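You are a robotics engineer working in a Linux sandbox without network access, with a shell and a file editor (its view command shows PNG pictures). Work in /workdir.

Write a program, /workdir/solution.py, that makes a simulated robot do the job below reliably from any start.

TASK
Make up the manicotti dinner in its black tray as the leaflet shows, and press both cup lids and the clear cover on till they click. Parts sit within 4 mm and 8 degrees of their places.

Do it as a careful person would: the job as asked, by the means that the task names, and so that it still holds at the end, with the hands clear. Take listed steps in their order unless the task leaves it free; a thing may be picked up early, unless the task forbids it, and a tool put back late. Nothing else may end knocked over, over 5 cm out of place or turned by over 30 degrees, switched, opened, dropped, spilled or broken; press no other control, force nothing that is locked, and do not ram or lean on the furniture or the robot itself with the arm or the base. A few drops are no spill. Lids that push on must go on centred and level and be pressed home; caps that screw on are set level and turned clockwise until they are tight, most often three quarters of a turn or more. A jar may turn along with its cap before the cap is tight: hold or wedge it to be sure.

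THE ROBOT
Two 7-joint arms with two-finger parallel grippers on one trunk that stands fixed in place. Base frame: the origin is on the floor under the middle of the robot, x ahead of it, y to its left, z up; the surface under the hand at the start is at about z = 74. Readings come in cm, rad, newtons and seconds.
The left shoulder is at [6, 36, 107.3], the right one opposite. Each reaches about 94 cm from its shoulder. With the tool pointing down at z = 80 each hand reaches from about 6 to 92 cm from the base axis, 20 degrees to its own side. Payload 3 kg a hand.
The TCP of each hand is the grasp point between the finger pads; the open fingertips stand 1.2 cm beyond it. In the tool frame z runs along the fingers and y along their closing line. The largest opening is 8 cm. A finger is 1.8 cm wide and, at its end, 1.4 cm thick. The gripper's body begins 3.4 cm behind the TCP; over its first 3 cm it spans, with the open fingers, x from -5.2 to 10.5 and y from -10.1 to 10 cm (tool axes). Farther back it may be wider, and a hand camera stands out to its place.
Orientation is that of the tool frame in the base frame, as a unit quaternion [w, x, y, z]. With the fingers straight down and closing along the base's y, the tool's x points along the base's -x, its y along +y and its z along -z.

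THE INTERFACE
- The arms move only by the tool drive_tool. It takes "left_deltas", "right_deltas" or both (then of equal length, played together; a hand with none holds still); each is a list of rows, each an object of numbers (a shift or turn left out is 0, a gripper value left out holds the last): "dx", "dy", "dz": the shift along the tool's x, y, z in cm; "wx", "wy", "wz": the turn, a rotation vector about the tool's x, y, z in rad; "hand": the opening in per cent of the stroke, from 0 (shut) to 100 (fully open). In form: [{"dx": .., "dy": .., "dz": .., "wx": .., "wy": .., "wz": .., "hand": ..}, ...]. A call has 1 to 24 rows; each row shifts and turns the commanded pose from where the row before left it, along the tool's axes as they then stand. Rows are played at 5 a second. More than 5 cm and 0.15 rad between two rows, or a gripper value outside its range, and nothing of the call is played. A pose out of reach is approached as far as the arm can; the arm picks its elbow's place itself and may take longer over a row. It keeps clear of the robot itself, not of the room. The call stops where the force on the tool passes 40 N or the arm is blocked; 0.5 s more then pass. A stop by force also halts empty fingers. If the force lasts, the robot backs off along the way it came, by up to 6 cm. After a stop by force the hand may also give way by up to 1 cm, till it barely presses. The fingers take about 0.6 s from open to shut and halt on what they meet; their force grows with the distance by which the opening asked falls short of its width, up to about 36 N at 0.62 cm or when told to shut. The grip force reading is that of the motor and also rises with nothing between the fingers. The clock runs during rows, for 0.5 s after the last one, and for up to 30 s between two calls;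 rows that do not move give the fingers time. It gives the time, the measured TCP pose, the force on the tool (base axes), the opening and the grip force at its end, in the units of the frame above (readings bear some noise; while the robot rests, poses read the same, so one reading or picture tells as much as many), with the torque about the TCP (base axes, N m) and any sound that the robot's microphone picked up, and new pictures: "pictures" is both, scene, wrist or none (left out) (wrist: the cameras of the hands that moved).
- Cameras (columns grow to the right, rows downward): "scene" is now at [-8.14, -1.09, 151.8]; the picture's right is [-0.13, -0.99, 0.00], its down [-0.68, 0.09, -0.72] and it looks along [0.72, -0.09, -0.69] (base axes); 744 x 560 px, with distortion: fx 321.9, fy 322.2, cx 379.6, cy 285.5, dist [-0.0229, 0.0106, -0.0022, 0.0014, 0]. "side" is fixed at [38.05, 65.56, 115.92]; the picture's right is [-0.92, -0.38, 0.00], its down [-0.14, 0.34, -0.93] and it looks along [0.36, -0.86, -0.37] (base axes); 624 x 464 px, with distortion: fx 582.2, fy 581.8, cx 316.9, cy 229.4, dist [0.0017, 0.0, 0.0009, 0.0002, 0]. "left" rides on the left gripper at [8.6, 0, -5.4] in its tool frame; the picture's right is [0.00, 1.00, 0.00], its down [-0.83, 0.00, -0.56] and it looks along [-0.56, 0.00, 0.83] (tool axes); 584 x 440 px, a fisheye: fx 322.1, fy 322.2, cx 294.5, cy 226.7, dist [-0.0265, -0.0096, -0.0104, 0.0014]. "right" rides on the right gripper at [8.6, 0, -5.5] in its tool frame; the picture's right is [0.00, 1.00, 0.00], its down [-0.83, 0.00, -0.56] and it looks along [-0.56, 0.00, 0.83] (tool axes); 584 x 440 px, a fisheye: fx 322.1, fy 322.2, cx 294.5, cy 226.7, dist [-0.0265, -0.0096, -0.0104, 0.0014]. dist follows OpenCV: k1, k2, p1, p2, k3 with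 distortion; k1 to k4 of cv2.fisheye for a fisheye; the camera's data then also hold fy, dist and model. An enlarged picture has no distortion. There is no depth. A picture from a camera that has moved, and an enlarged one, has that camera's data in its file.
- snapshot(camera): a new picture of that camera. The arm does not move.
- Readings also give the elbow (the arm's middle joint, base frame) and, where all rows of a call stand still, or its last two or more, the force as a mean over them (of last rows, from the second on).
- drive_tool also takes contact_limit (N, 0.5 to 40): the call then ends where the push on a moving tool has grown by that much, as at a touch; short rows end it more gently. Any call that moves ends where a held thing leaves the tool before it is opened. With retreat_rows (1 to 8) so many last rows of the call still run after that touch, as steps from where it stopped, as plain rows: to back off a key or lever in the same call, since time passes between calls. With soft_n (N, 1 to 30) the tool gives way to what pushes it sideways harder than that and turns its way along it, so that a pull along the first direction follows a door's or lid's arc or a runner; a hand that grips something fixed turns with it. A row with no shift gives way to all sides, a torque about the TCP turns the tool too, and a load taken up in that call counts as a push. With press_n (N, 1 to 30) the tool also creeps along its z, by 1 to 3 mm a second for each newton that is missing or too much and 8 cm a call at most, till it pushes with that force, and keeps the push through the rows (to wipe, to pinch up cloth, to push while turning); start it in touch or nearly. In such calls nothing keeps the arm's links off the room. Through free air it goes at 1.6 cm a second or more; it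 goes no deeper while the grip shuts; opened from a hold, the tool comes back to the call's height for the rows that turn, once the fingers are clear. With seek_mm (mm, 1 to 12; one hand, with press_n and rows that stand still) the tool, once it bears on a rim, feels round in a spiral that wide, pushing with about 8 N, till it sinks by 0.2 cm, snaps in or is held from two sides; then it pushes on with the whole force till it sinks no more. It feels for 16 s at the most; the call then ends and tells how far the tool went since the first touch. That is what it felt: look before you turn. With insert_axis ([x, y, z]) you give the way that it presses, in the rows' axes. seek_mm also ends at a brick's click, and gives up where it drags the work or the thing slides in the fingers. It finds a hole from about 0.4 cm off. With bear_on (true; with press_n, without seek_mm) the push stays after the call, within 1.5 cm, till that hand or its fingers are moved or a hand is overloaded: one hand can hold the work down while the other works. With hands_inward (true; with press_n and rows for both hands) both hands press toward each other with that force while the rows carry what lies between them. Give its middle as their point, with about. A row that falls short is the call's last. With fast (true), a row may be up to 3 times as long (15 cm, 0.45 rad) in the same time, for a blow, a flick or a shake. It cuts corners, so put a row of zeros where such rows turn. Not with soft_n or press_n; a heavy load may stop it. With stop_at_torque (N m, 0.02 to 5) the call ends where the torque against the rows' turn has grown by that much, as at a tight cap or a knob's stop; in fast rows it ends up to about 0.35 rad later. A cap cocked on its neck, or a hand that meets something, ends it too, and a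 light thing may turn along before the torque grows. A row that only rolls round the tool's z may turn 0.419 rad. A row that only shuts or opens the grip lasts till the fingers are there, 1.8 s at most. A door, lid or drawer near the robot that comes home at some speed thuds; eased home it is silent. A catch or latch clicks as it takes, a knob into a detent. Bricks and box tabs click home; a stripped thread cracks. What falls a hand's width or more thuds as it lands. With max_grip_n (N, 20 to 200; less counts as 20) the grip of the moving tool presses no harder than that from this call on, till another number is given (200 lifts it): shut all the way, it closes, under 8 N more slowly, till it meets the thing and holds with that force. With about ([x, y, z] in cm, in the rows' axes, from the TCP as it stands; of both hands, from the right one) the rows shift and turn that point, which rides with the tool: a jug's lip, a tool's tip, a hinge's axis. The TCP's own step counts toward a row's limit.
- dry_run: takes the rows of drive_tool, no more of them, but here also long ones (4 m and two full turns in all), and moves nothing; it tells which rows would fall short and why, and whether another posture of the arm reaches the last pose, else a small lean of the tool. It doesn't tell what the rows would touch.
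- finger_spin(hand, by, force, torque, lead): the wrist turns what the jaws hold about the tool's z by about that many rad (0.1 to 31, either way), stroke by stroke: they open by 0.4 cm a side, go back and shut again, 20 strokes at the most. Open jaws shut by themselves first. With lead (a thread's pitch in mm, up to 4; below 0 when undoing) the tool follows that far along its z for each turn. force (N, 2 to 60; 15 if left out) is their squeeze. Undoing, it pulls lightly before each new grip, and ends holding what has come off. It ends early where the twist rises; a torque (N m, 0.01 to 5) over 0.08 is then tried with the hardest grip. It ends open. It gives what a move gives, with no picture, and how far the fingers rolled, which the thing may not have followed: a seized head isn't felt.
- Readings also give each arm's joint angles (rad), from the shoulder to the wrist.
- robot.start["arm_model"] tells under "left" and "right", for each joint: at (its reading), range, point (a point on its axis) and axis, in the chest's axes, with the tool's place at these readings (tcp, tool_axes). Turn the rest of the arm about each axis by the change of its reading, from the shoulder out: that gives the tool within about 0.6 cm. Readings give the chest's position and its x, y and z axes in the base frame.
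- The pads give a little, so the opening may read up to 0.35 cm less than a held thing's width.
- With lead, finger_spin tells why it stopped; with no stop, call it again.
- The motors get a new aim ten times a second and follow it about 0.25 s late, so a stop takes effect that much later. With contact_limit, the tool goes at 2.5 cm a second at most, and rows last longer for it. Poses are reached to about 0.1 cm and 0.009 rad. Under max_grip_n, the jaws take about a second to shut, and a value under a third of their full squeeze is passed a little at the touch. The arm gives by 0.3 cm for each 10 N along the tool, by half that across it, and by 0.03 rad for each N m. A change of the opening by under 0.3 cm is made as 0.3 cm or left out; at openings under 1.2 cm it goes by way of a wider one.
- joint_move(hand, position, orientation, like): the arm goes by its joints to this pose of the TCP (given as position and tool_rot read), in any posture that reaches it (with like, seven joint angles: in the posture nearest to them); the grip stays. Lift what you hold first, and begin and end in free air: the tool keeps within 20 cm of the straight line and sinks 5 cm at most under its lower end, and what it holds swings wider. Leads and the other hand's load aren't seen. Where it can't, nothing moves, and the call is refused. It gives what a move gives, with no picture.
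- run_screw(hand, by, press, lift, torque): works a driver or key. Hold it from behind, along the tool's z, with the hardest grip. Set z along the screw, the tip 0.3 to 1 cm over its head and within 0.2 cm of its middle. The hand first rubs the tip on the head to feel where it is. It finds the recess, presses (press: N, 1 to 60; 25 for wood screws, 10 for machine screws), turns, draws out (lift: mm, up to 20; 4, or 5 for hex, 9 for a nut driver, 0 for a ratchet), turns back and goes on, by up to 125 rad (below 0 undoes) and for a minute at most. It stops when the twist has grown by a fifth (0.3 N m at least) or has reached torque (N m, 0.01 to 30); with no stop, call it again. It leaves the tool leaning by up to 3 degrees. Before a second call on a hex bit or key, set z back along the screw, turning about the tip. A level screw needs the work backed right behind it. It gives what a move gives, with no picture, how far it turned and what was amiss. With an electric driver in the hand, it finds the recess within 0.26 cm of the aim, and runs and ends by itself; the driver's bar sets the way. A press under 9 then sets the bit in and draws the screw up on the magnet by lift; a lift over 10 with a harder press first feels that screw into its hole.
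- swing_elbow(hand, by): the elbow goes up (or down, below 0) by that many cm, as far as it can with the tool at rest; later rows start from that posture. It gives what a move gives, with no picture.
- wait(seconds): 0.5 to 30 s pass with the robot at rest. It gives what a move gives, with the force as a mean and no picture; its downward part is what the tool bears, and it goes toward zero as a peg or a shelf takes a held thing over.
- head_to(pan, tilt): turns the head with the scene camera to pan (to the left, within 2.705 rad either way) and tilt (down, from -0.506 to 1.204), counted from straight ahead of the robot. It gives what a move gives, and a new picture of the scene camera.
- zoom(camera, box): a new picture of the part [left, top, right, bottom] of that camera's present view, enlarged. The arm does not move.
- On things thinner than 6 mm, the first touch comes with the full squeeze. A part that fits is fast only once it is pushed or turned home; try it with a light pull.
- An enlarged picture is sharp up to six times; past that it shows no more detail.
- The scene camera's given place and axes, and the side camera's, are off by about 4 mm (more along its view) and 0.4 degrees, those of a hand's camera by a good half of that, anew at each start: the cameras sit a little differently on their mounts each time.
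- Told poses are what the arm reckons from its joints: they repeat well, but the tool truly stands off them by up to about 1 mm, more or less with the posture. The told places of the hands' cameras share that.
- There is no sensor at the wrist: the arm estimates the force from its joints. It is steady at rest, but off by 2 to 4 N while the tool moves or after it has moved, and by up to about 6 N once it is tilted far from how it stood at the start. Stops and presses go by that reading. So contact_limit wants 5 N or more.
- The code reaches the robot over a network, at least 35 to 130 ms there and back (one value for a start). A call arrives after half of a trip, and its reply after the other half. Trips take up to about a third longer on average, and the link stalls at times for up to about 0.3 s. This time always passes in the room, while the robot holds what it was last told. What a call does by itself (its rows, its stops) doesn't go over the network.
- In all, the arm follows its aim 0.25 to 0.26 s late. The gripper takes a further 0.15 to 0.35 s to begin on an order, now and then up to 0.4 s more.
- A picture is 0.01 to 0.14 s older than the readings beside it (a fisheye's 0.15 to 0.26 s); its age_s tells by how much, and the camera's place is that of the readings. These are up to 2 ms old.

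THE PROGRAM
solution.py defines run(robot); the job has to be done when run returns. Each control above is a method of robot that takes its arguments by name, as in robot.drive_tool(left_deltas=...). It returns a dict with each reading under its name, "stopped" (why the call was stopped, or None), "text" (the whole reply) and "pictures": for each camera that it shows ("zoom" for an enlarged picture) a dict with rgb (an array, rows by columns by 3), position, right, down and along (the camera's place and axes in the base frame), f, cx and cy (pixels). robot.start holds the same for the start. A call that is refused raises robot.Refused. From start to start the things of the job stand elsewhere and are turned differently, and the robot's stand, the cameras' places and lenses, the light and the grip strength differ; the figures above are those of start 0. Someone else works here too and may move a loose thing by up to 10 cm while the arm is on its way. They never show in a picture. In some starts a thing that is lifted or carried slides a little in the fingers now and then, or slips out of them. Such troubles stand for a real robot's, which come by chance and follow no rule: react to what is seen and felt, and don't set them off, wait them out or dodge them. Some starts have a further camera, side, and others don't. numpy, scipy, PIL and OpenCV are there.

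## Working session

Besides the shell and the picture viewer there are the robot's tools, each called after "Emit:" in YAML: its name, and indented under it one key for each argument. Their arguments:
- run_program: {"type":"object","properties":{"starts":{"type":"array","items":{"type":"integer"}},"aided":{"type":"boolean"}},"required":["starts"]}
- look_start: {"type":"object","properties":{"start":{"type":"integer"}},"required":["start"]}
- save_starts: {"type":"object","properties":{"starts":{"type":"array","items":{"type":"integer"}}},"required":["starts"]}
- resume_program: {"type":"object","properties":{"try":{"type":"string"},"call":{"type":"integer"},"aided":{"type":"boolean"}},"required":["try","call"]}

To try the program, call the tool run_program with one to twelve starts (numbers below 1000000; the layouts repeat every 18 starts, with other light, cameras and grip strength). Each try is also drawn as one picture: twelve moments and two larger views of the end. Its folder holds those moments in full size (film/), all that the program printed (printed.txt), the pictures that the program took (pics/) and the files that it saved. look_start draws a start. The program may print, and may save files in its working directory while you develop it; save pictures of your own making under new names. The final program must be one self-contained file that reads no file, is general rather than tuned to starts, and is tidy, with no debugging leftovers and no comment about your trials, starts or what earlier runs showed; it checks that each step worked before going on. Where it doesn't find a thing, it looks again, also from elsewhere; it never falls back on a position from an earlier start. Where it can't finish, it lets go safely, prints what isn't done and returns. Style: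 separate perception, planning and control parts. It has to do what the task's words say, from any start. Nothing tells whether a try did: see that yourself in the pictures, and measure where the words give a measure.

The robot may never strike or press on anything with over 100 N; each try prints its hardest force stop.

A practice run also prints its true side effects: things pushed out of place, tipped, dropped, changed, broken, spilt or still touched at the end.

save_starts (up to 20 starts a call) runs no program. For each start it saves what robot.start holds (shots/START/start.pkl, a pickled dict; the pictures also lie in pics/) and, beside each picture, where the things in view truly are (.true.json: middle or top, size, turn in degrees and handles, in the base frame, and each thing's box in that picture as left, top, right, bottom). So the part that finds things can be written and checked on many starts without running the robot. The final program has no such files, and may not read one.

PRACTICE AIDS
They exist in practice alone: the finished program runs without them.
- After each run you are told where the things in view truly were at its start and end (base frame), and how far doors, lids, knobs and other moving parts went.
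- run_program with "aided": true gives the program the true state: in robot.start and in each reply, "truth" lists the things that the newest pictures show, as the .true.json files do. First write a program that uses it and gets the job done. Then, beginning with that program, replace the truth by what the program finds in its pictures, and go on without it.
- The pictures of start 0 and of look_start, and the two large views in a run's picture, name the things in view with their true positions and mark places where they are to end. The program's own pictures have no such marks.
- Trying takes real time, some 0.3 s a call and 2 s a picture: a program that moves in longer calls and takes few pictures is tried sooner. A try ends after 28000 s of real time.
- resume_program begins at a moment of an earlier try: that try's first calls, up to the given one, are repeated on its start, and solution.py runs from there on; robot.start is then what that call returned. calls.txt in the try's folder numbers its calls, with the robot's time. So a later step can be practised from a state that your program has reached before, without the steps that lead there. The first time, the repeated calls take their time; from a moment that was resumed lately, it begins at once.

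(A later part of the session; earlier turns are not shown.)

```bash
cd /workdir && cat src/c_vision.py
```

```text
# ======================================================================================
# Perception
# ======================================================================================


class View:
    """A picture and the camera that took it."""

    def __init__(self, picture, tool=None, opening=FULL_OPENING):
        self.picture = picture
        self.told_axes = np.array([picture["right"], picture["down"], picture["along"]], float)
        self.axes, self.eye = self.told_axes, np.array(picture["position"], float)
        self.focal = picture["f"]
        self.rgb = cv2.GaussianBlur(picture["rgb"].astype(np.float32), (0, 0), 0.7)
        self.maps = {}
        self.clear = self._unobstructed(tool, opening)

    def mounted(self, error):
        """The same picture with the camera shifted and turned on its mount by error."""
        view = copy.copy(self)
        view.eye = self.picture["position"] + error[:3] @ self.told_axes
        view.axes = Rotation.from_rotvec(error[3:]).as_matrix() @ self.told_axes
        return view

    def project(self, points):
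        local = (points - self.eye) @ self.axes.T
        x, y, z = local[..., 0], local[..., 1], local[..., 2]
        model = self.picture.get("model")
        if model == "fisheye":
            r = np.maximum(np.hypot(x, y), 1e-9)
            angle = np.minimum(np.arctan2(r, z), 1.3)
            bent = angle * np.polyval([*self.picture["dist"][::-1], 1], angle ** 2)
            x, y = x * bent / r, y * bent / r
        else:
            x, y = x / np.maximum(z, 1e-3), y / np.maximum(z, 1e-3)
            if model is not None:
                k1, k2, p1, p2, k3 = self.picture["dist"]
                r2 = x * x + y * y
                scale = np.polyval([k3, k2, k1, 1], r2)
                x, y = (x * scale + 2 * p1 * x * y + p2 * (r2 + 2 * x * x),
                        y * scale + 2 * p2 * x * y + p1 * (r2 + 2 * y * y))
        return np.stack([self.focal * x + self.picture["cx"],
                         self.picture.get("fy", self.focal) * y + self.picture["cy"]], -1)

    def pixels_per_cm(self, points):
        return self.focal / np.linalg.norm(points - self.eye, axis=-1)

    def _unobstructed(self, tool, opening):
        """1 where the picture shows the room, 0 on the gripper and outside the lens's circle."""
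        rows, columns = self.rgb.shape[:2]
        clear = np.ones((rows, columns), np.float32)
        if tool is not None:
            clear[:] = 0
            middle = (round(self.picture["cx"]), round(self.picture["cy"]))
            cv2.circle(clear, middle, round(0.97 * self.focal), 1, -1)
            for side, pair in itertools.product((1, -1), zip(FINGER, FINGER[1:])):
                corners = [[x, side * (opening / 2 + y), z + 0.05] for z, near, far in pair
                           for y in (near + 0.1, far + 0.15) for x in (-1.0, 1.05)]
                pixels = self.project(tool.apply(np.array(corners)))
                cv2.fillConvexPoly(clear, cv2.convexHull(np.int32(pixels.round())), 0)
            palm = self.project(tool.apply(np.linspace([2.1, -12, PALM_Z], [2.1, 12, PALM_Z], 25)))
            cv2.fillPoly(clear, [np.int32([*palm, (2 * columns, rows), (-columns, rows)])], 0)
        return clear

    def colour(self, colour):
        """How much each pixel has that colour, from 0 to 1."""
        if colour not in self.maps:
            (middle, spread), saturated, bright = colour
            hue, saturation, value = cv2.split(cv2.cvtColor(self.rgb, cv2.COLOR_RGB2HSV))
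            off = np.abs((hue - middle + 180) % 360 - 180) / spread
            self.maps[colour] = ramp(off, 1.4, 0.9) * ramp(saturation, *saturated) * ramp(value, *bright)
        return self.maps[colour]

    def tone(self, weights):
        """A weighted sum of the logarithms of red, green and blue."""
        if weights not in self.maps:
            self.maps[weights] = np.log(self.rgb + 10) @ np.float32(weights)
        return self.maps[weights]

    def behind(self, bodies):
        """The same view with the pixels of these convex bodies (arrays of points) left out."""
        view = copy.copy(self)
        view.clear = self.clear.copy()
        for body in bodies:
            if (unit(body - self.eye) @ self.axes[2]).min() > 0.1:
                points, normals, _ = silhouette(body, self.eye, 40)
                cv2.fillPoly(view.clear, [np.int32(self.project(points + 0.1 * normals).round())], 0)
        return view


def sample(image, pixels):
    """The image's values at an array of pixel positions; 0 outside it."""
    flat = np.float32(np.clip(pixels, -9, 9999)).reshape(-1, 2)
    padded = np.pad(flat, ((0, 256 - len(flat) % 256), (0, 0))).reshape(-1, 256, 2)
    values = cv2.remap(image, padded, None, cv2.INTER_LINEAR).reshape(-1, *image.shape[2:])
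    return values[:len(flat)].reshape(pixels.shape[:-1] + image.shape[2:])


def silhouette(skin, eye, count):
    """Evenly spread points on the outline of a convex body seen from eye; their normals, tangents."""
    along = unit(skin.mean(0) - eye)
    right = unit(np.cross(along, np.eye(3)[np.argmin(np.abs(along))]))
    rays = skin - eye
    flat = rays @ np.array([right, np.cross(along, right)]).T / np.maximum(rays @ along, 0.1)[:, None]
    hull = cv2.convexHull(np.float32(flat * 1000), returnPoints=False).ravel()
    corners = skin[np.append(hull, hull[0])]
    lengths = np.linalg.norm(np.diff(unit(corners - eye), axis=0), axis=1) + 1e-9
    places = np.interp(np.linspace(0, lengths.sum(), count, endpoint=False) + 1e-6,
                       np.append(0, np.cumsum(lengths)), np.arange(len(corners)))
    side = np.minimum(places.astype(int), len(hull) - 1)
    steps = np.diff(corners, axis=0)[side]
    points = corners[side] + (places - side)[:, None] * steps
    normals = unit(np.cross(steps, points - eye))
    return points, normals * np.sign((normals * (points - skin.mean(0))).sum(1))[:, None], unit(steps)


def ring(frame, radius, count, facing=1):
    """Points on a circle round the frame's z, their normals (inward if facing is -1), tangents."""
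    normals = circle(1, count) @ frame.R.T
    return frame.p + radius * normals, facing * normals, np.cross(frame.R[:, 2], normals)


def joined(*outlines):
    return tuple(np.vstack(arrays) for arrays in zip(*outlines))


def those(outline, chosen):
    return tuple(array[chosen] for array in outline)


def level_outline(pose, points, normals):
    """An outline from points and normals in the frame of pose, its tangents level in that frame."""
    return pose.apply(points), normals @ pose.R.T, np.cross(Z, normals) @ pose.R.T


def filled(points, normals, margin):
    """Points inside an outline, and points margin outside it."""
    middle, inner = points.mean(0), points - 0.6 * margin * normals
    return np.vstack([middle + share * (inner - middle) for share in (1, 0.6)]), points + margin * normals


class PartModel:
    """The edges of a part across which its tone falls; those under floor (a height) are hidden."""

    def __init__(self, kind, floor=0.0):
        self.kind, self.tone, self.floor = kind, kind.tone, floor

    def outline(self, pose, eye):
        outline = silhouette(pose.apply(self.kind.form.skin), eye, 90)
        seen_from = pose.inverse().apply(eye)
        if self.kind.form is CUP:
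            wall = those(outline, pose.inverse().apply(outline[0])[:, 2] < 1)
            outline = joined(wall, ring(pose @ Pose(SAUCE_TOP * Z), SAUCE_RADIUS, 50))
        if self.kind.form is ROLL and abs(seen_from[0]) - 5 > 0.4 * np.hypot(*seen_from[1:]):
            end = pose @ Pose(5 * np.sign(seen_from[0]) * X, turn(Y, 90))
            filling = ring(end, FILLING_RADIUS, 36, -1)
            outline = joined(outline, those(filling, filling[1] @ unit(eye - end.p) < 0))
        return those(outline, outline[0][:, 2] > self.floor)

    def image(self, view):
        return view.colour(self.kind.colour)

    def probes(self, pose, eye):
        if self.kind.form is CUP:
            return filled(*ring(pose @ Pose(SAUCE_TOP * Z), SAUCE_RADIUS, 40)[:2], 0.45)
        return filled(*silhouette(pose.apply(self.kind.form.skin), eye, 40)[:2], 0.45)


class CoverModel:
    """The cover's outline, its white flange and its handle, all lighter than what is around."""

    tone = COVER.tone

    def outline(self, pose, eye):
        points, normals = rectangle(*COVER_HALF, 1.0, 1.5)
        points, normals = those((points + COVER_FLANGE * Z, normals),
                                ((points - pose.inverse().apply(eye)) * normals).sum(1) > 1)
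        return joined(silhouette(pose.apply(SHELL), eye, 80), silhouette(pose.apply(HANDLE), eye, 70),
                      level_outline(pose, points, normals),
                      level_outline(pose, points - COVER_BAND * normals, -normals))

    def image(self, view):
        return view.tone(self.tone)

    def probes(self, pose, eye):
        flange = rectangle(*np.subtract(COVER_HALF, COVER_BAND / 2), 1.0, 1.0)[0] + COVER_FLANGE * Z
        handle = lattice([-3, -0.5, HANDLE_TOP], [3, 0.5, HANDLE_TOP], 0.5)
        points, normals, _ = silhouette(pose.apply(SHELL), eye, 90)
        dome = rectangle(9.0, 4.5, 1.0, 0.0)[0] + DOME_TOP * Z
        return pose.apply(np.vstack([flange, handle])), np.vstack([points + 0.8 * normals, pose.apply(dome)])


class BoardModel:
    """The blue board's outline."""

    tone = (-1.0, 1.0, 0.0)

    def outline(self, pose, eye):
        return silhouette(pose.apply(BOARD_BODY), eye, 120)

    def image(self, view):
        return view.tone(self.tone)

    def probes(self, pose, eye):
        points, normals, _ = self.outline(pose, eye)
        return points - 0.7 * normals, points + 0.7 * normals


class TrayModel:
    """The tray's pockets and walls, which are darker than its deck, and its rim against the table."""

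    tone = (-0.7, -0.7, -0.7)

    def __init__(self):
        edges = []
        for middle in SLOTS:
            points, normals = rectangle(*SLOT_HALF, 0.55, 0.35)
            edges.append((points + middle, normals))
        for middles, radius in ((BALL_POCKETS, BALL_POCKET), (CUP_POCKETS, CUP_POCKET)):
            edges += [(circle(radius, 28) + middle, circle(1, 28)) for middle in middles]
        self.pockets = joined(*edges)
        self.walls = rectangle(*np.subtract(TRAY_HALF, TRAY_WALL + 0.04), 0.55, 0.8)
        self.rim = rectangle(*np.subtract(TRAY_HALF, TRAY_WALL / 2), 1.8, 1.2)

    def outline(self, pose, eye):
        eye = pose.inverse().apply(eye)
        (feet, outward), (rim, rim_normals) = (those(edge, ((edge[0] - eye) * edge[1]).sum(1) > 2.5)
                                               for edge in (self.walls, self.rim))
        points, normals = joined(self.pockets, (feet, -outward))
        points = points + TRAY_DECK * Z
        rays = eye - points
        at_rim = points + rays * ((TRAY_RIM - TRAY_DECK + 0.2) / rays[:, 2:])
        open_to_view = (np.abs(at_rim[:, :2]) < np.subtract(TRAY_HALF, 0.5)).all(1)
        return level_outline(pose, *joined(those((points, normals), open_to_view), (rim + TRAY_RIM * Z, rim_normals)))

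    def image(self, view):
        return view.tone(self.tone)

    def probes(self, pose, eye):
        return filled(*silhouette(pose.apply(TRAY_BODY), eye, 90)[:2], 0.7)


STEP = 0.5          # pixels between the samples on a line across an edge
SPAN = 4            # samples on each side of an edge that its test looks at
PIXEL_NOISE = 2.0
FAR_REACHES = (1.5, 1.0, 0.6, 0.35, 0.25)       # cm to either side of an outline, round by round
NEAR_REACHES = (0.8, 0.5, 0.3, 0.2, 0.13)


def lines_across(pixels, across, along, offsets):
    """Pixel positions on three close lines across an edge at each of its pixels."""
    return (pixels[:, None, None] + offsets[:, None, None] * across[:, None, None]
            + np.array([-1.5, 0, 1.5])[:, None] * along[:, None, None])


def halfway(view, pixels, across, along):
    """Move edge pixels to where the colour is halfway between that of the two sides."""
    offsets = np.arange(-2.75, 3, STEP)
    colours = sample(view.rgb, lines_across(pixels, across, along, offsets)).mean(2)
    inner, outer = colours[:, :2].mean(1), colours[:, -2:].mean(1)
    share = np.einsum("ijc,ic->ij", colours - outer[:, None], inner - outer)
    share /= ((inner - outer) ** 2).sum(1)[:, None] + 1e-6
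    return pixels + np.clip(STEP * (share.clip(0, 1) - 0.5).sum(1), -1.5, 1.5)[:, None] * across


def find_edges(view, model, pose, reach):
    """Look across the model's outline, reach cm to either side, for a fall of its tone.

    Gives the outline's points (model frame), the pixels found, their normals, their weights,
    and how many points of the outline were in view.
    """
    points, normals, tangents = model.outline(pose, view.eye)
    pixels = view.project(points)
    along = unit(view.project(points + 0.01 * tangents) - pixels)
    across = along[:, ::-1] * [1, -1]
    across *= np.sign(((view.project(points + 0.01 * normals) - pixels) * across).sum(1))[:, None]
    widths = np.clip(reach * view.pixels_per_cm(points), 2.5, 40)
    steps = int(widths.max(initial=2.5) / STEP) + 1
    offsets = np.arange(-steps - SPAN, steps + SPAN + 1) * STEP
    lines = lines_across(pixels, across, along, offsets)
    profiles = np.lib.stride_tricks.sliding_window_view(
        sample(view.tone(model.tone), lines).mean(2), 2 * SPAN + 1, axis=1)
    clear = np.lib.stride_tricks.sliding_window_view(
        sample(view.clear, lines[:, :, 1]), 2 * SPAN + 1, axis=1).min(2) > 0.99
    fall = np.maximum(profiles[..., :SPAN].mean(2) - profiles[..., -SPAN:].mean(2), 0) * clear
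    offsets = offsets[SPAN:-SPAN]
    nearness = np.abs(offsets) / widths[:, None]
    peaks = (fall >= np.roll(fall, 1, 1)) & (fall >= np.roll(fall, -1, 1)) & (nearness <= 1)
    best = (np.sqrt(fall) * (1 - 0.4 * nearness ** 2) * peaks).argmax(1).clip(1, len(offsets) - 2)
    rows = np.arange(len(best))
    found = peaks[rows, best] & (fall[rows, best] > 0.06) & clear[rows, best - 1] & clear[rows, best + 1]
    hits = halfway(view, (pixels + offsets[best, None] * across)[found], across[found], along[found])
    return (pose.inverse().apply(points[found]), hits, across[found],
            np.minimum(fall[rows, best][found] / 0.3, 1), clear[:, steps].sum())


def adjust(model, scene, spread, reaches):
    """Fit unknowns with a normal prior of that spread so that the model lies on its edges.

    scene(unknowns) lists (view, pose of the model). Gives the unknowns and the share of the
    visible outline that was found where the fit puts it.
    """
    state = np.zeros(len(spread))
    for reach in reaches:
        edges = [find_edges(view, model, pose, reach) for view, pose in scene(state)]
        weights = np.concatenate([edge[3] for edge in edges])
        scales = np.concatenate([np.maximum(0.3 * reach * view.pixels_per_cm(pose.apply(edge[0])), 0.8)
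                                 for (view, pose), edge in zip(scene(state), edges)])

        def misses(unknowns):
            return np.concatenate([((view.project(pose.apply(points)) - hits) * across).sum(1)
                                   for (view, pose), (points, hits, across, *_) in zip(scene(unknowns), edges)])

        miss = misses(state)
        slopes = np.stack([(misses(state + 1e-4 * e) - miss) / 1e-4 for e in np.eye(len(state))], 1)
        change = np.zeros(len(state))
        for softness in (3, 2, 1.4, 1, 1, 1):
            trust = weights / (1 + ((miss + slopes @ change) / (softness * scales)) ** 2) ** 2 / PIXEL_NOISE ** 2
            change = -np.linalg.solve(slopes.T * trust @ slopes + np.diag(spread ** -2.0),
                                      slopes.T * trust @ miss + state / spread ** 2)
        state = state + change
    agreeing = (np.abs(miss + slopes @ change) < 1.5 * scales).sum()
    return state, agreeing / max(sum(edge[4] for edge in edges), 25)


def fit(model, views, guess, spread, reaches, axes=np.eye(3)):
    """The pose near guess at which the model matches the views, and how well it does."""
    def scene(change):
        pose = guess.nudged(change, axes)
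        return [(view, pose) for view in views]

    change, quality = adjust(model, scene, np.array(spread, float), reaches)
    return guess.nudged(change, axes), quality


TRAY, BOARD = TrayModel(), BoardModel()
SCENE_MOUNT_SPREAD = (0.4, 0.4, 0.6, 0.007, 0.007, 0.007)
HAND_MOUNT_SPREAD = (0.2, 0.2, 0.3, 0.006, 0.006, 0.006)


def calibrate(views, tray, tray_spread, mount_spread, mount=np.zeros(6)):
    """Find the tray's pose together with the error of the mount of the camera that took the views."""
    def scene(unknowns):
        pose = tray.nudged(unknowns[:6])
        return [(view.mounted(mount + unknowns[6:]), pose) for view in views]

    spread = np.array([tray_spread, tray_spread, 0.02, 1e-4, 1e-4, tray_spread / 20, *mount_spread])
    found, quality = adjust(TRAY, scene, spread, (1.2, 0.8, 0.5, 0.3, 0.2, 0.12, 0.1))
    return tray.nudged(found[:6]), mount + found[6:], quality


def best_calibration(attempt, starts, enough):
    """The best result of attempt over the starts, the smallest first; it stops at a quality that is enough."""
    results = []
    for start in sorted(starts, key=np.linalg.norm):
        results.append(attempt(start))
        if results[-1][2] > enough:
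            break
    return max(results, key=lambda result: result[2])


def calibrate_hand(views, tray):
    """Calibrate a hand's camera on a tray that may stand some centimetres off the guess."""
    tray, _, _ = best_calibration(lambda shift: calibrate(views, tray.shifted(shift), 0.6, HAND_MOUNT_SPREAD),
                                  lattice([-4.5, -4.5, 0], [4.5, 4.5, 0], 1.5), 0.75)
    return calibrate(views, tray, 0.6, HAND_MOUNT_SPREAD)


def calibrate_head(views, tray):
    """The error of the mount of the scene camera, found on a tray whose pose is known."""
    starts = lattice([0, 0, 0, -0.024, -0.024, 0], [0, 0, 0, 0.024, 0.024, 0], 0.008)
    return best_calibration(lambda mount: calibrate(views, tray, 1e-3, SCENE_MOUNT_SPREAD, mount), starts, 0.85)[1]


CELL = 0.3


def search(view, model, middle, half, turns):
    """Match the model in each of the turns at each place within half of middle, at middle's height.

    Gives the local best matches as (score, pose), the best first.
    """
    probes = []
    for R in turns:
        sets = model.probes(Pose(middle, R), view.eye)
        rays = [points - view.eye for points in sets]
        level = [view.eye + ray * (middle[2] - view.eye[2]) / ray[:, 2:] for ray in rays]
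        probes.append([np.rint((points - middle)[:, :2] / CELL).astype(int) for points in level])
    rim = max(np.abs(cells).max() for pair in probes for cells in pair)
    counts = np.rint(np.broadcast_to(half, 2) / CELL).astype(int) + rim
    grid = np.stack(np.meshgrid(*[np.arange(-n, n + 1) * CELL for n in counts], 0.0, indexing="ij"), -1)
    grid = grid[:, :, 0] + middle
    pixels = view.project(grid)
    seen = sample(view.clear, pixels)
    top = cv2.GaussianBlur(sample(model.image(view), pixels) * seen, (0, 0), 0.6)
    seen = cv2.GaussianBlur(seen, (0, 0), 0.6)
    scores = []
    for pair in probes:
        means = []
        for cells in pair:
            kernel = np.zeros((2 * rim + 1, 2 * rim + 1), np.float32)
            np.add.at(kernel, tuple((cells + rim).T), 1 / len(cells))
            share = cv2.filter2D(seen, -1, kernel)
            means.append((cv2.filter2D(top, -1, kernel) / np.maximum(share, 1e-3), share))
        (inside, share), (outside, _) = means
        scores.append(((inside - outside) * ramp(share, 0.2, 0.7))[rim:-rim, rim:-rim])
    best, which = np.max(scores, 0), np.argmax(scores, 0)
    peaks = np.argwhere((best >= cv2.dilate(best, np.ones((7, 7)))) & (best > 0.1))
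    return sorted(((best[i, j], Pose(grid[i + rim, j + rim], turns[which[i, j]])) for i, j in peaks),
                  key=lambda match: -match[0])
```

```bash
cd /workdir && cat src/d_world.py
```

```text
FALLEN_RISE = 2.4       # about how high over the table a part lies that has fallen on the tray
CLEAR_QUALITY = 0.55    # a part that fits worse than this may have fallen


def model_of(kind, floor=0.0):
    return CoverModel() if kind is COVER else PartModel(kind, floor)


def yaws(step, near=0.0, within=90):
    return [turn(Z, near + i * step) for i in range(-(within // step), within // step + 1)]


def postures(form, fallen, near=0.0, within=90):
    """The turns in which to look for a part; a long one within so many degrees of the yaw near."""
    level = yaws({ROLL: 9, DOME: 5}[form], near, within) if form in (ROLL, DOME) else [np.eye(3)]
    return level + [R @ lean for R in level for lean in form.leans if fallen]


def tilt_of(form, pose):
    """By how many degrees a part leans."""
    if form is ROLL:
        return abs(90 - angle_between(pose.R[:, 0], Z))
    return 0.0 if form is BALL else angle_between(pose.R[:, 2], Z)


def tidied(form, pose):
    """The same pose with the turns that the part's shape doesn't show taken out."""
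    if form is BALL:
        return Pose(pose.p)
    if form is ROLL:
        along = pose.R[:, 0] * (1 if pose.R[0, 0] >= 0 else -1)
        side = unit(np.cross(Z, along))
        return Pose(pose.p, np.stack([along, side, np.cross(along, side)], 1))
    return pose if form is DOME else Pose(pose.p, swing(Z, pose.R[:, 2]))


def has_colour(view, kind, pose):
    """Whether a part at that pose shows its kind's colour, and more of it than of other kinds of its form."""
    if not kind.colour:
        return True
    pixels = view.project(PartModel(kind).probes(pose, view.eye)[0])
    clear = sample(view.clear, pixels)
    shares = {other: (sample(view.colour(other.colour), pixels) * clear).sum() / max(clear.sum(), 10)
              for other in KINDS if other.form is kind.form}
    return shares[kind] > 0.2 and shares[kind] == max(shares.values())


def with_label_ahead(views, pose):
    """The cover's pose, turned round if need be so that the printed label is where it belongs."""
    def print_contrast(candidate):
        contrasts = [0.0]
        for view in views:
            pixels = view.project(candidate.apply(LABEL))
            if sample(view.clear, pixels).min() > 0.5:
                contrasts.append(sample(view.tone((0.33, 0.33, 0.33)), pixels).std())
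        return max(contrasts)

    return max((pose, pose @ Pose(R=turn(Z, 180))), key=print_contrast)


class World:
    """What is known of the table: the tray, the board, the leaflet, the parts and their seats."""

    def __init__(self):
        self.tray = self.tray_home = self.board = None
        self.parts = []
        self.seats = leaflet_seats()

    # ---- where things are ----

    def over_tray(self, point, margin=0.0):
        return (np.abs(self.tray.inverse().apply(point)[..., :2]) < np.add(TRAY_HALF, margin)).all(-1)

    def over_board(self, point, margin=0.0):
        if self.board is None:
            return np.zeros(np.shape(point)[:-1], bool)
        return (np.abs(self.board.inverse().apply(point)[..., :2]) < np.add(BOARD_HALF, margin)).all(-1)

    def seat_pose(self, seat):
        return self.tray @ seat.local

    def seat_near(self, form, point, within=0.8):
        """The seat for that form which lies under the point, if there is one."""
        for seat in self.seats:
            ready = seat.under is None or seat.under.part is not None
            if seat.kind.form is form and ready and np.linalg.norm((self.seat_pose(seat).p - point)[:2]) < within:
                return seat
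        return None

    def rest_height(self, form, point):
        """The height of the origin of such a part when it rests there."""
        seat = self.seat_near(form, point)
        if seat is not None:
            return self.seat_pose(seat).p[2]
        if self.over_tray(point):
            return self.tray.p[2] + TRAY_DECK + form.foot
        return TABLE_Z + BOARD_THICKNESS * self.over_board(point) + form.foot

    def resting_points(self, form, eye, point):
        """Where on the line of sight through the point such a part would be at rest, the likeliest first."""
        ray = (point - eye) / (point - eye)[2]
        heights = [self.seat_pose(seat).p[2] for seat in self.seats if seat.kind.form is form][:1]
        heights += [TABLE_Z + form.foot + thickness for thickness in (BOARD_THICKNESS, 0)]
        points = [point + ray * (height - point[2]) for height in heights]
        return [there + ray * (self.rest_height(form, there) - there[2]) for there in points
                if abs(self.rest_height(form, there) - there[2]) < 0.3]

    def is_sunk(self, form, pose):
        """Whether a part at that pose would reach into what lies under it."""
        points = pose.apply(form.skin)
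        floor = TABLE_Z + BOARD_THICKNESS * self.over_board(points, -0.5) + TRAY_FLOOR * self.over_tray(points)
        return (points[:, 2] < floor - 0.25).any()

    def loose(self, kind):
        seated = [seat.part for seat in self.seats]
        return [part for part in self.parts if part.kind is kind and part not in seated]

    def is_free(self, part, pose, margin):
        """Whether the part would keep that far from all other parts at that pose."""
        others = [other.pose.apply(other.form.body) for other in self.parts if other is not part]
        return not others or cKDTree(np.vstack(others)).query(pose.apply(part.form.body))[0].min() > margin

    def is_in(self, part, seat):
        """Whether the part lies well in that seat."""
        goal = self.seat_pose(seat)
        off = part.pose.p - goal.p
        askew = angle_between(part.pose.R[:, 0], goal.R[:, 0]) if part.form in (ROLL, DOME) else 0
        return (np.linalg.norm(off[:2]) < 0.36 and abs(off[2]) < 0.25 and askew < 3.5
                and tilt_of(part.form, part.pose) < part.form.level_within)

    def obstacles(self, without=None):
        """Points on everything that is known to stand on the table, but for one part."""
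        if self.tray is None:
            return np.zeros((0, 3))
        walls = [rectangle(*np.subtract(TRAY_HALF, inset), 0.3, 0)[0] + TRAY_RIM * Z for inset in (0, TRAY_WALL)]
        deck = lattice([*np.negative(TRAY_HALF), TRAY_DECK], [*TRAY_HALF, TRAY_DECK], 0.6)
        holder = [rectangle(*np.subtract(HOLDER_HALF, inset), 0.6, 0)[0] + HOLDER_TOP * Z for inset in (0, 0.8)]
        points = [self.tray.apply(np.vstack([*walls, deck, *holder, LEAFLET_ZONE]))]
        if self.board is not None:
            top = lattice([*np.negative(BOARD_HALF), BOARD_THICKNESS], [*BOARD_HALF, BOARD_THICKNESS], 0.6)
            points.append(self.board.apply(top))
        return np.vstack(points + [part.pose.apply(part.form.body) for part in self.parts if part is not without])

    # ---- from afar ----

    def find_tray(self, overview, views):
        """Look for the tray all over the overview and fit it in the other views. Tells if it was found."""
        fits = [fit(TRAY, views, pose @ Pose(R=turn(Z, spin)), [1, 1, 0.3, 1e-4, 1e-4, 0.05], FAR_REACHES)
                for _, pose in search(overview, TRAY, WORK_MIDDLE, WORK_HALF, yaws(6))[:3]
                for spin in (0, 180)]
        pose, quality = max(fits, key=lambda result: result[1], default=(None, 0))
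        if quality > 0.6:
            self.tray = self.tray_home = Pose([*pose.p[:2], TABLE_Z], turn(Z, pose.yaw))
        return quality > 0.6

    def find_board(self, overview):
        for _, pose in search(overview, BOARD, WORK_MIDDLE, WORK_HALF, yaws(5))[:1]:
            self.board = fit(BOARD, [overview], pose, [1, 1, 0.02, 1e-4, 1e-4, 0.05], FAR_REACHES)[0]

    def find_loose_parts(self, looks):
        """Replace the parts that aren't seated by those seen in looks: (view, middle, half size)."""
        self.parts = [seat.part for seat in self.seats if seat.part is not None]
        for fallen, kind in itertools.product((False, True), KINDS):
            for pose, view in self.sightings(looks, kind, fallen) if self.lacks(kind) else ():
                if self.lacks(kind) and not self.is_taken(kind, pose, view.eye):
                    pose = with_label_ahead([look[0] for look in looks], pose) if kind is COVER else pose
                    self.parts.append(Part(kind, tidied(kind.form, pose)))

    def lacks(self, kind):
        return sum(part.kind is kind for part in self.parts) < kind.count

    def sightings(self, looks, kind, fallen):
        """Poses at which the looks show such a part, upright or fallen, each with its view; the surest first."""
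        rise = FALLEN_RISE if fallen else 0 if kind in (LID, COVER) else BOARD_THICKNESS
        matches = [(score, pose, view) for view, middle, half in looks
                   for score, pose in search(view, model_of(kind), np.append(middle, TABLE_Z + kind.form.foot + rise),
                                             half, postures(kind.form, fallen))[:8] if score > 0.25]
        found = []
        for score, pose, view in sorted(matches, key=lambda match: -match[0])[:12]:
            if not self.is_taken(kind, pose, view.eye):
                pose, quality = self.refine_far(view, kind, pose, fallen)
                if quality > 0.4 and has_colour(view, kind, pose):
                    found.append((quality * score ** 0.5, pose, view))
        return [entry[1:] for entry in sorted(found, key=lambda entry: -entry[0])]

    def is_taken(self, kind, pose, eye, but=None):
        """Whether a known part that looks alike already explains a match at that pose."""
        for part in self.parts:
            alike = part.kind is kind or {part.kind, kind} in ({SPINACH, PESTO}, {MARINARA, MEATBALL},
                                                                {MARINARA, CHEESE}, {LID, MEATBALL})
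            if part is not but and alike:
                rays = unit(part.pose.apply(part.form.body * 0.6) - eye)
                if np.linalg.norm(np.cross(rays, pose.p - eye), axis=1).min() < 0.7:
                    return True
        return False

    def refine_far(self, view, kind, pose, fallen):
        """Fit a match seen from afar; if it is upright, on whatever it must be resting."""
        yaw = 0.15 if kind.form in (ROLL, DOME) else 1e-4
        if fallen:
            return fit(model_of(kind), [view], pose, [1, 1, 0.6, 0.12, 0.12, yaw], FAR_REACHES)
        pose, quality = fit(model_of(kind), [view], pose, [1, 1, 0.02, 1e-4, 1e-4, yaw], FAR_REACHES[1:])
        points = self.resting_points(kind.form, view.eye, pose.p)
        return (Pose(points[0], pose.R) if points else pose), quality

    # ---- from close by ----

    def in_front(self, view, part):
        """The view without the parts that stand between its camera and this one."""
        distance = np.linalg.norm(part.pose.p - view.eye)
        return view.behind([other.pose.apply(other.form.skin) for other in self.parts
                            if other is not part and other.kind is not COVER
                            and np.linalg.norm(other.pose.p - view.eye) < distance])

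    def see_tray(self, view, held=None):
        """Measure the tray afresh; the parts in it go along."""
        bodies = [part.pose.apply(part.form.skin) for part in self.parts]
        tray, quality = fit(TRAY, [view.behind(bodies)], self.tray_home,
                            [0.1, 0.1, 0.08, 0.003, 0.003, 0.004], (0.5, 0.3, 0.2, 0.12))
        if quality > 0.45:
            change = tray @ self.tray.inverse()
            for part in self.parts:
                if part is not held and self.over_tray(part.pose.p):
                    part.pose = change @ part.pose
            self.tray = tray
        return quality > 0.45

    def measure(self, view, kind, guess):
        """Fit a part that lies near guess: at rest on its support if the view agrees, else freely."""
        form = kind.form
        model = model_of(kind, self.tray.p[2] + TRAY_DECK + 0.1 if self.over_tray(guess.p) else 0)
        yaw = 0.2 if form in (ROLL, DOME) else 1e-4
        lean = {BALL: 1e-4, DOME: 0.05}.get(form, 0.12)
        free, free_quality = fit(model, [view], guess, [1, 1, 0.8, lean, lean, yaw], NEAR_REACHES)
        free = tidied(form, free)
        point = min(self.resting_points(form, view.eye, free.p), key=lambda p: abs(p[2] - free.p[2]), default=None)
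        if point is not None:
            low = free.p[2] - point[2] < (0.9 if form is BALL else 0.55)
            if low and (tilt_of(form, free) < form.level_within or self.is_sunk(form, free)):
                level, quality = fit(model, [view], Pose(point, turn(Z, free.yaw)),
                                     [1, 1, 0.05, 0.002, 0.002, yaw], NEAR_REACHES[1:])
                if quality > 0.45:
                    return tidied(form, level), (quality + free_quality) / 2
        return free, free_quality

    def guesses(self, view, part, within, fallen):
        """Poses up to that far from the part's at which the view may show it, upright or fallen on something."""
        point = part.pose.p
        heights = TABLE_Z + part.form.foot + np.array([0.5, 1, 1.5]) * FALLEN_RISE if fallen else point[2:]
        turns = postures(part.form, fallen, part.pose.yaw, 20 if within < 4 else 90)
        return [pose for height in heights
                for score, pose in search(view, model_of(part.kind), np.append(point[:2], height), within, turns)[:4]
                if score > 0.2]

    def see_part(self, view, part, within):
        """Measure a part afresh, looking up to that far from where it was. Tells if it was seen."""
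        view, kind = self.in_front(view, part), part.kind
        best, best_pose = 0, None
        for fallen in (None, False, True) if within else (None,):
            if fallen and best > CLEAR_QUALITY:
                break
            for guess in [part.pose] if fallen is None else self.guesses(view, part, within, fallen):
                if not self.is_taken(kind, guess, view.eye, part):
                    pose, quality = self.measure(view, kind, guess)
                    merit = quality - 0.02 * np.linalg.norm(pose.p - part.pose.p)
                    if (merit > best and quality > 0.45 and has_colour(view, kind, pose)
                            and not self.is_taken(kind, pose, view.eye, part)):
                        best, best_pose = merit, pose
        if best_pose is not None:
            turned_round = kind is COVER and best_pose.R[:, 0] @ part.pose.R[:, 0] < 0
            part.pose = best_pose @ Pose(R=turn(Z, 180)) if turned_round else best_pose
        self.last=best
        return best_pose is not None

    def confirm(self, view, seat):
        """Whether the view shows the seat's part in it."""
        part, pose = seat.part, self.seat_pose(seat)
        part.pose = pose
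        seen = self.see_part(view, part, 0) and np.linalg.norm((part.pose.p - pose.p)[:2]) < 0.6
        part.pose = pose
        return seen

    def see_neighbours(self, view, part):
        """Measure the loose parts near this one afresh, as far as the view shows them well."""
        for other in self.parts:
            near = np.linalg.norm(other.pose.p - part.pose.p) < 10
            if other is not part and near and other in self.loose(other.kind) and other.kind is not COVER:
                if sample(view.clear, view.project(other.pose.apply(other.form.skin))).mean() > 0.8:
                    self.see_part(view, other, 0)


def measure_held(view, kind, tool, expected):
    """The pose of a held part in the tool's frame, where it may have slid or tipped between the pads."""
    form, model, guess = kind.form, model_of(kind), tool @ expected
    yaw = 0.015 if form in (ROLL, DOME) else 1e-4
    tip = 1e-4 if form is BALL else 0.1
    starts = [(0, 0), (0.6, 0)] + ([] if form is BALL else [(0.2, 0.1), (0.2, -0.1)])
    fits = []
    for sunk, tipped in starts:
        start = tool @ Pose(sunk * Z, turn(Y, np.degrees(tipped))) @ expected
        fits.append(fit(model, [view], start, [0.35, 0.12, 0.4, tip / 10, tip, yaw], NEAR_REACHES, tool.R))
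    pose, quality = max(fits, key=lambda result: result[1] - 0.1 * np.linalg.norm(result[0].p - guess.p))
    tipped = abs(np.degrees(Rotation.from_matrix(pose.R @ guess.R.T).as_rotvec() @ tool.R[:, 1]))
    if form is not BALL and tipped < 0.7 * form.level_within:
        pose, quality = fit(model, [view], Pose(pose.p, guess.R), [0.2, 0.12, 0.2, 0.003, 0.004, yaw],
                            NEAR_REACHES[1:], tool.R)
    return tool.inverse() @ pose, quality
```

```bash
cd /workdir && cat src/e_planning.py
```

```text
# ======================================================================================
# Planning
# ======================================================================================

PITCHES = (-16, -8, 0, 4, 8, 12, 15)            # degrees that the fingers lean away from the hand's camera
WRIST_RANGE = (-120, 112)
LEAST_REACH, LEAST_ROOM = 0.6, 0.2
STOPOVER_COST = 1.5
ROLLING_STROKE = 2.6                            # after this a round part has rolled out from under the fingers


def pointing_down(point, yaw=0.0, pitch=0.0):
    return Pose(point, turn(Z, yaw) @ turn(Y, -pitch) @ DOWN)


def bearing(side, point):
    """The direction, in degrees, in which the point lies from that arm's shoulder."""
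    x, y, _ = point - SHOULDER[side]
    return np.degrees(np.arctan2(y, x))


def spare_reach(side, tool):
    """How much farther the arm could stretch at that pose of its tool."""
    along = tool.R[:, 2]
    wrist = tool.p - WRIST_TO_TCP * along - SHOULDER[side]
    depth = wrist @ along
    return ARM_LENGTH - np.hypot(depth, np.sqrt(wrist @ wrist - depth ** 2) - WRIST_OFFSET)


def wrist_roll(side, tool):
    """About how the arm's last joint stands at that pose of its tool, in degrees."""
    roll = SIDES[side] * (Pose(R=tool.R @ DOWN).yaw - bearing(side, tool.p))
    return (roll + 225) % 360 - 225


def able_hands(tool):
    return [side for side in SIDES
            if spare_reach(side, tool) > LEAST_REACH and WRIST_RANGE[0] < wrist_roll(side, tool) < WRIST_RANGE[1]]


def posture_cost(side, tool, pitch):
    return 0.025 * abs(pitch) + 0.003 * abs(wrist_roll(side, tool)) + 1.5 * max(1.8 - spare_reach(side, tool), 0)


def finger_room(tool, width, obstacles):
    """How far each finger can open from a part of that width; below zero where the hand doesn't fit."""
    local = tool.inverse().apply(obstacles)
    high = local[local[:, 2] < PALM_Z + 0.5]
    if any(((high > low - 0.5) & (high < top + 0.5)).all(1).any() for low, top in HAND_BOXES):
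        return -np.inf
    if tool.apply(hand_points(width))[:, 2].min() < TABLE_Z + 0.05:
        return -np.inf
    x, y, z = np.abs(local[:, 0]), np.abs(local[:, 1]) - width / 2, local[:, 2]
    beside = (x < FINGER_HALF_WIDTH + 0.25) & (y > 0.05) & (z < FINGER[0][0])
    heights, _, backs = np.array(FINGER[::-1]).T
    return np.min(y[beside] - np.interp(z[beside], heights, backs), initial=2.0)


@dataclass
class Grasp:
    tool: Pose
    room: float
    cost: float


def grasps(form, pose, obstacles, tools=None):
    """The best grasp of a part at that pose for each way to hold it: hand, pitch, shift, height and end.

    tools, the present poses of the hands, makes those grasps cheaper that need little turning.
    """
    near = obstacles[np.linalg.norm((obstacles - pose.p)[:, :2], axis=1) < 17]
    near = near[near[:, 2] > pose.p[2] - 3]
    best = {}
    for pitch, shift, height, spin in itertools.product(PITCHES, form.shifts, form.heights, form.spins):
        point = (height + 0.5 * abs(np.sin(np.radians(pitch)))) * Z - shift * turn(Z, spin)[:, 0]
        tool = pose @ pointing_down(point, spin, pitch)
        able = able_hands(tool)
        room = finger_room(tool, form.width, near) if able else 0
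        for side in able if room > LEAST_ROOM else ():
            cost = (posture_cost(side, tool, pitch) + 0.12 * shift + 4 * (height - form.heights[0])
                    + 1.5 * max(1.0 - room, 0) + 4 * max(0.45 - room, 0)
                    + (0.004 * tools[side].gap(tool)[1] if tools else 0))
            way = (side, pitch, shift, height, spin if form is DOME else 0)
            if way not in best or cost < best[way].cost:
                best[way] = Grasp(tool, room, cost)
    return best


@dataclass
class Move:
    """One hand takes a part and sets it in a seat; cost includes what is left to do after that."""

    side: str
    part: Part
    seat: Seat
    pick: Grasp
    place: Grasp
    cost: float


def cheapest_way(picks, places):
    """The cost and the way to hold a part that suit both ends of a move best."""
    return min(((pick.cost + places[way].cost, way) for way, pick in picks.items() if way in places),
               default=(np.inf, None))


def stopovers(world, part, seat):
    """Empty seats and free spots on the board where a part can wait for the other hand."""
    seats = [other for other in world.seats if other.kind.form is part.form and other is not seat
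             and not other.clicks and world.is_free(part, world.seat_pose(other), 0.3)]
    spots = []
    if world.board is not None and part.form is not DOME:
        half = BOARD_HALF - np.abs(part.form.body[:, :2]).max(0) - 1.5
        height = BOARD_THICKNESS + part.form.foot
        poses = [world.board @ Pose(point) for point in lattice([*-half, height], [*half, height], 2.5)]
        poses.sort(key=lambda pose: np.linalg.norm(pose.p - SHOULDER["right"]))
        free = (pose for pose in poses if world.is_free(part, pose, 1.5))
        spots = [Seat("board", part.kind, world.tray.inverse() @ pose) for pose in itertools.islice(free, 0, 6, 2)]
    return [stop for stop in seats + spots if np.linalg.norm(world.seat_pose(stop).p - part.pose.p) > 1.5]


def plan_move(world, part, seat, tools):
    """The next move that brings the part to its seat, straight or by a stopover; None if there is none."""
    obstacles = world.obstacles(without=part)
    picks = grasps(part.form, part.pose, obstacles, tools)
    places = grasps(part.form, world.seat_pose(seat), obstacles)
    cost, way = cheapest_way(picks, places)
    move = way and Move(way[0], part, seat, picks[way], places[way], cost)
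    for stop in stopovers(world, part, seat) if picks and cost > STOPOVER_COST else ():
        there = grasps(part.form, world.seat_pose(stop), obstacles)
        first, way = cheapest_way(picks, there)
        total = first + cheapest_way(there, places)[0] + STOPOVER_COST * (1 if stop in world.seats else 2)
        if total < cost:
            cost, move = total, Move(way[0], part, stop, picks[way], there[way], total)
    return move


def poses_over(part, height):
    """The hands that reach a point that high over the part and their poses there, the easiest first."""
    options = []
    for pitch, spin in itertools.product(PITCHES, part.form.spins):
        tool = pointing_down(part.pose.p + height * Z, part.pose.yaw + spin, pitch)
        options += [(posture_cost(side, tool, pitch), side, tool) for side in able_hands(tool)]
    return [option[1:] for option in sorted(options, key=lambda option: option[0])]


@dataclass
class Drag:
    """Shut fingers, at the pose tool, bear on a part's top and draw it along by a level vector."""

    side: str
    tool: Pose
    by: np.ndarray


def plan_drag(world, part):
    """The drag that gets a hemmed-in part to where it is easiest to take; None if there is none."""
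    form, obstacles = part.form, world.obstacles(without=part)
    near = obstacles[np.linalg.norm(obstacles - part.pose.p, axis=1) < 12]
    faces = ConvexHull(form.skin).equations

    def overlap(by):
        inside = part.pose.shifted(by).inverse().apply(near) @ faces[:, :3].T + faces[:, 3]
        return np.max(-inside.max(1), initial=0.0)

    top = form.foot + FINGER[0][0]
    options = []
    for direction, length in itertools.product(circle(1, 8) @ turn(Z, part.pose.yaw).T, (2, 4)):
        by = length * direction
        if form not in (CUP, DOME) and max(overlap(share * by) for share in (0.3, 0.6, 1)) < overlap(0 * by) + 0.15:
            costs = [grasp.cost for grasp in grasps(form, part.pose.shifted(by), obstacles).values()]
            rolls = form is BALL or form is ROLL and abs(direction @ part.pose.R[:, 0]) < 0.9
            options.append((min(costs, default=np.inf) + 0.2 * length, ROLLING_STROKE * direction if rolls else by))
    for cost, by in sorted(options, key=lambda option: option[0]):
        for side, tool in poses_over(part, top) if cost < np.inf else ():
            ends = (tool, tool.shifted(by))
            if all(side in able_hands(end) and finger_room(end.shifted(0.2 * Z), 0, obstacles) > 0 for end in ends):
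                return Drag(side, tool, by)
    return None


def setting_pose(form, tool, held, goal):
    """The pose of the tool, near the given one, that brings a part held like that to the goal."""
    now = (tool @ held).R
    if form is DOME:
        correction = goal.R @ now.T
    elif form is ROLL:
        correction = swing(now[:, 0], goal.R[:, 0] * np.sign(now[:, 0] @ goal.R[:, 0]))
    else:
        correction = np.eye(3) if form is BALL else swing(now[:, 2], goal.R[:, 2])
    return Pose(goal.p - correction @ tool.R @ held.p, correction @ tool.R)


class Relief:
    """The height of what stands on the table, widened by a centimetre all round."""

    SIZE, CELL = 400, 0.5

    def __init__(self, obstacles):
        heights = np.full((self.SIZE, self.SIZE), TABLE_Z, np.float32)
        np.maximum.at(heights, self.cells(obstacles), obstacles[:, 2])
        self.heights = cv2.dilate(heights, np.ones((5, 5)))

    def cells(self, points):
        cells = np.rint((points - WORK_MIDDLE)[:, :2] / self.CELL).astype(int) + self.SIZE // 2
        return tuple(cells.clip(0, self.SIZE - 1).T)

    def safe_height(self, tool, bulk):
        """The lowest height of the TCP at which bulk, points in the tool's frame, clears everything."""
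        points = tool.apply(bulk)
        return tool.p[2] + (self.heights[self.cells(points)] - points[:, 2]).max()


def at_least(pose, height):
    return pose.shifted(max(height - pose.p[2], 0) * Z)


def route(side, start, end, bulk, relief, margin):
    """Poses that take the tool up, across and down to end, no higher than it must go."""
    middle = start.toward(end, 0.5)
    if abs(wrist_roll(side, start) - wrist_roll(side, end)
           + SIDES[side] * (bearing(side, start.p) - bearing(side, end.p))) > 180:
        middle = Pose(middle.p, turn(Z, 180) @ middle.R)
    ways = []
    for detour in (0, 4, 8):
        corners = [start, middle.shifted(-detour * X), end]
        height = margin + max(relief.safe_height(a.toward(b, share), bulk) for a, b in zip(corners, corners[1:])
                              for share in np.linspace(0, 1, 14))
        ways.append((height + 0.2 * detour, [at_least(pose, height) for pose in corners] + [end]))
    return min(ways, key=lambda way: way[0])[1]


def calibration_poses(side, point):
    """Three poses, at the point or as near it as the arm reaches, whose cameras look from different sides."""
    while spare_reach(side, pointing_down(point)) < 3:
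        point = point + 0.5 * unit((SHOULDER[side] - point) * [1, 1, 0])
    return [pointing_down(point, bearing(side, point) + turned) for turned in (-55, 55, 0)]
```

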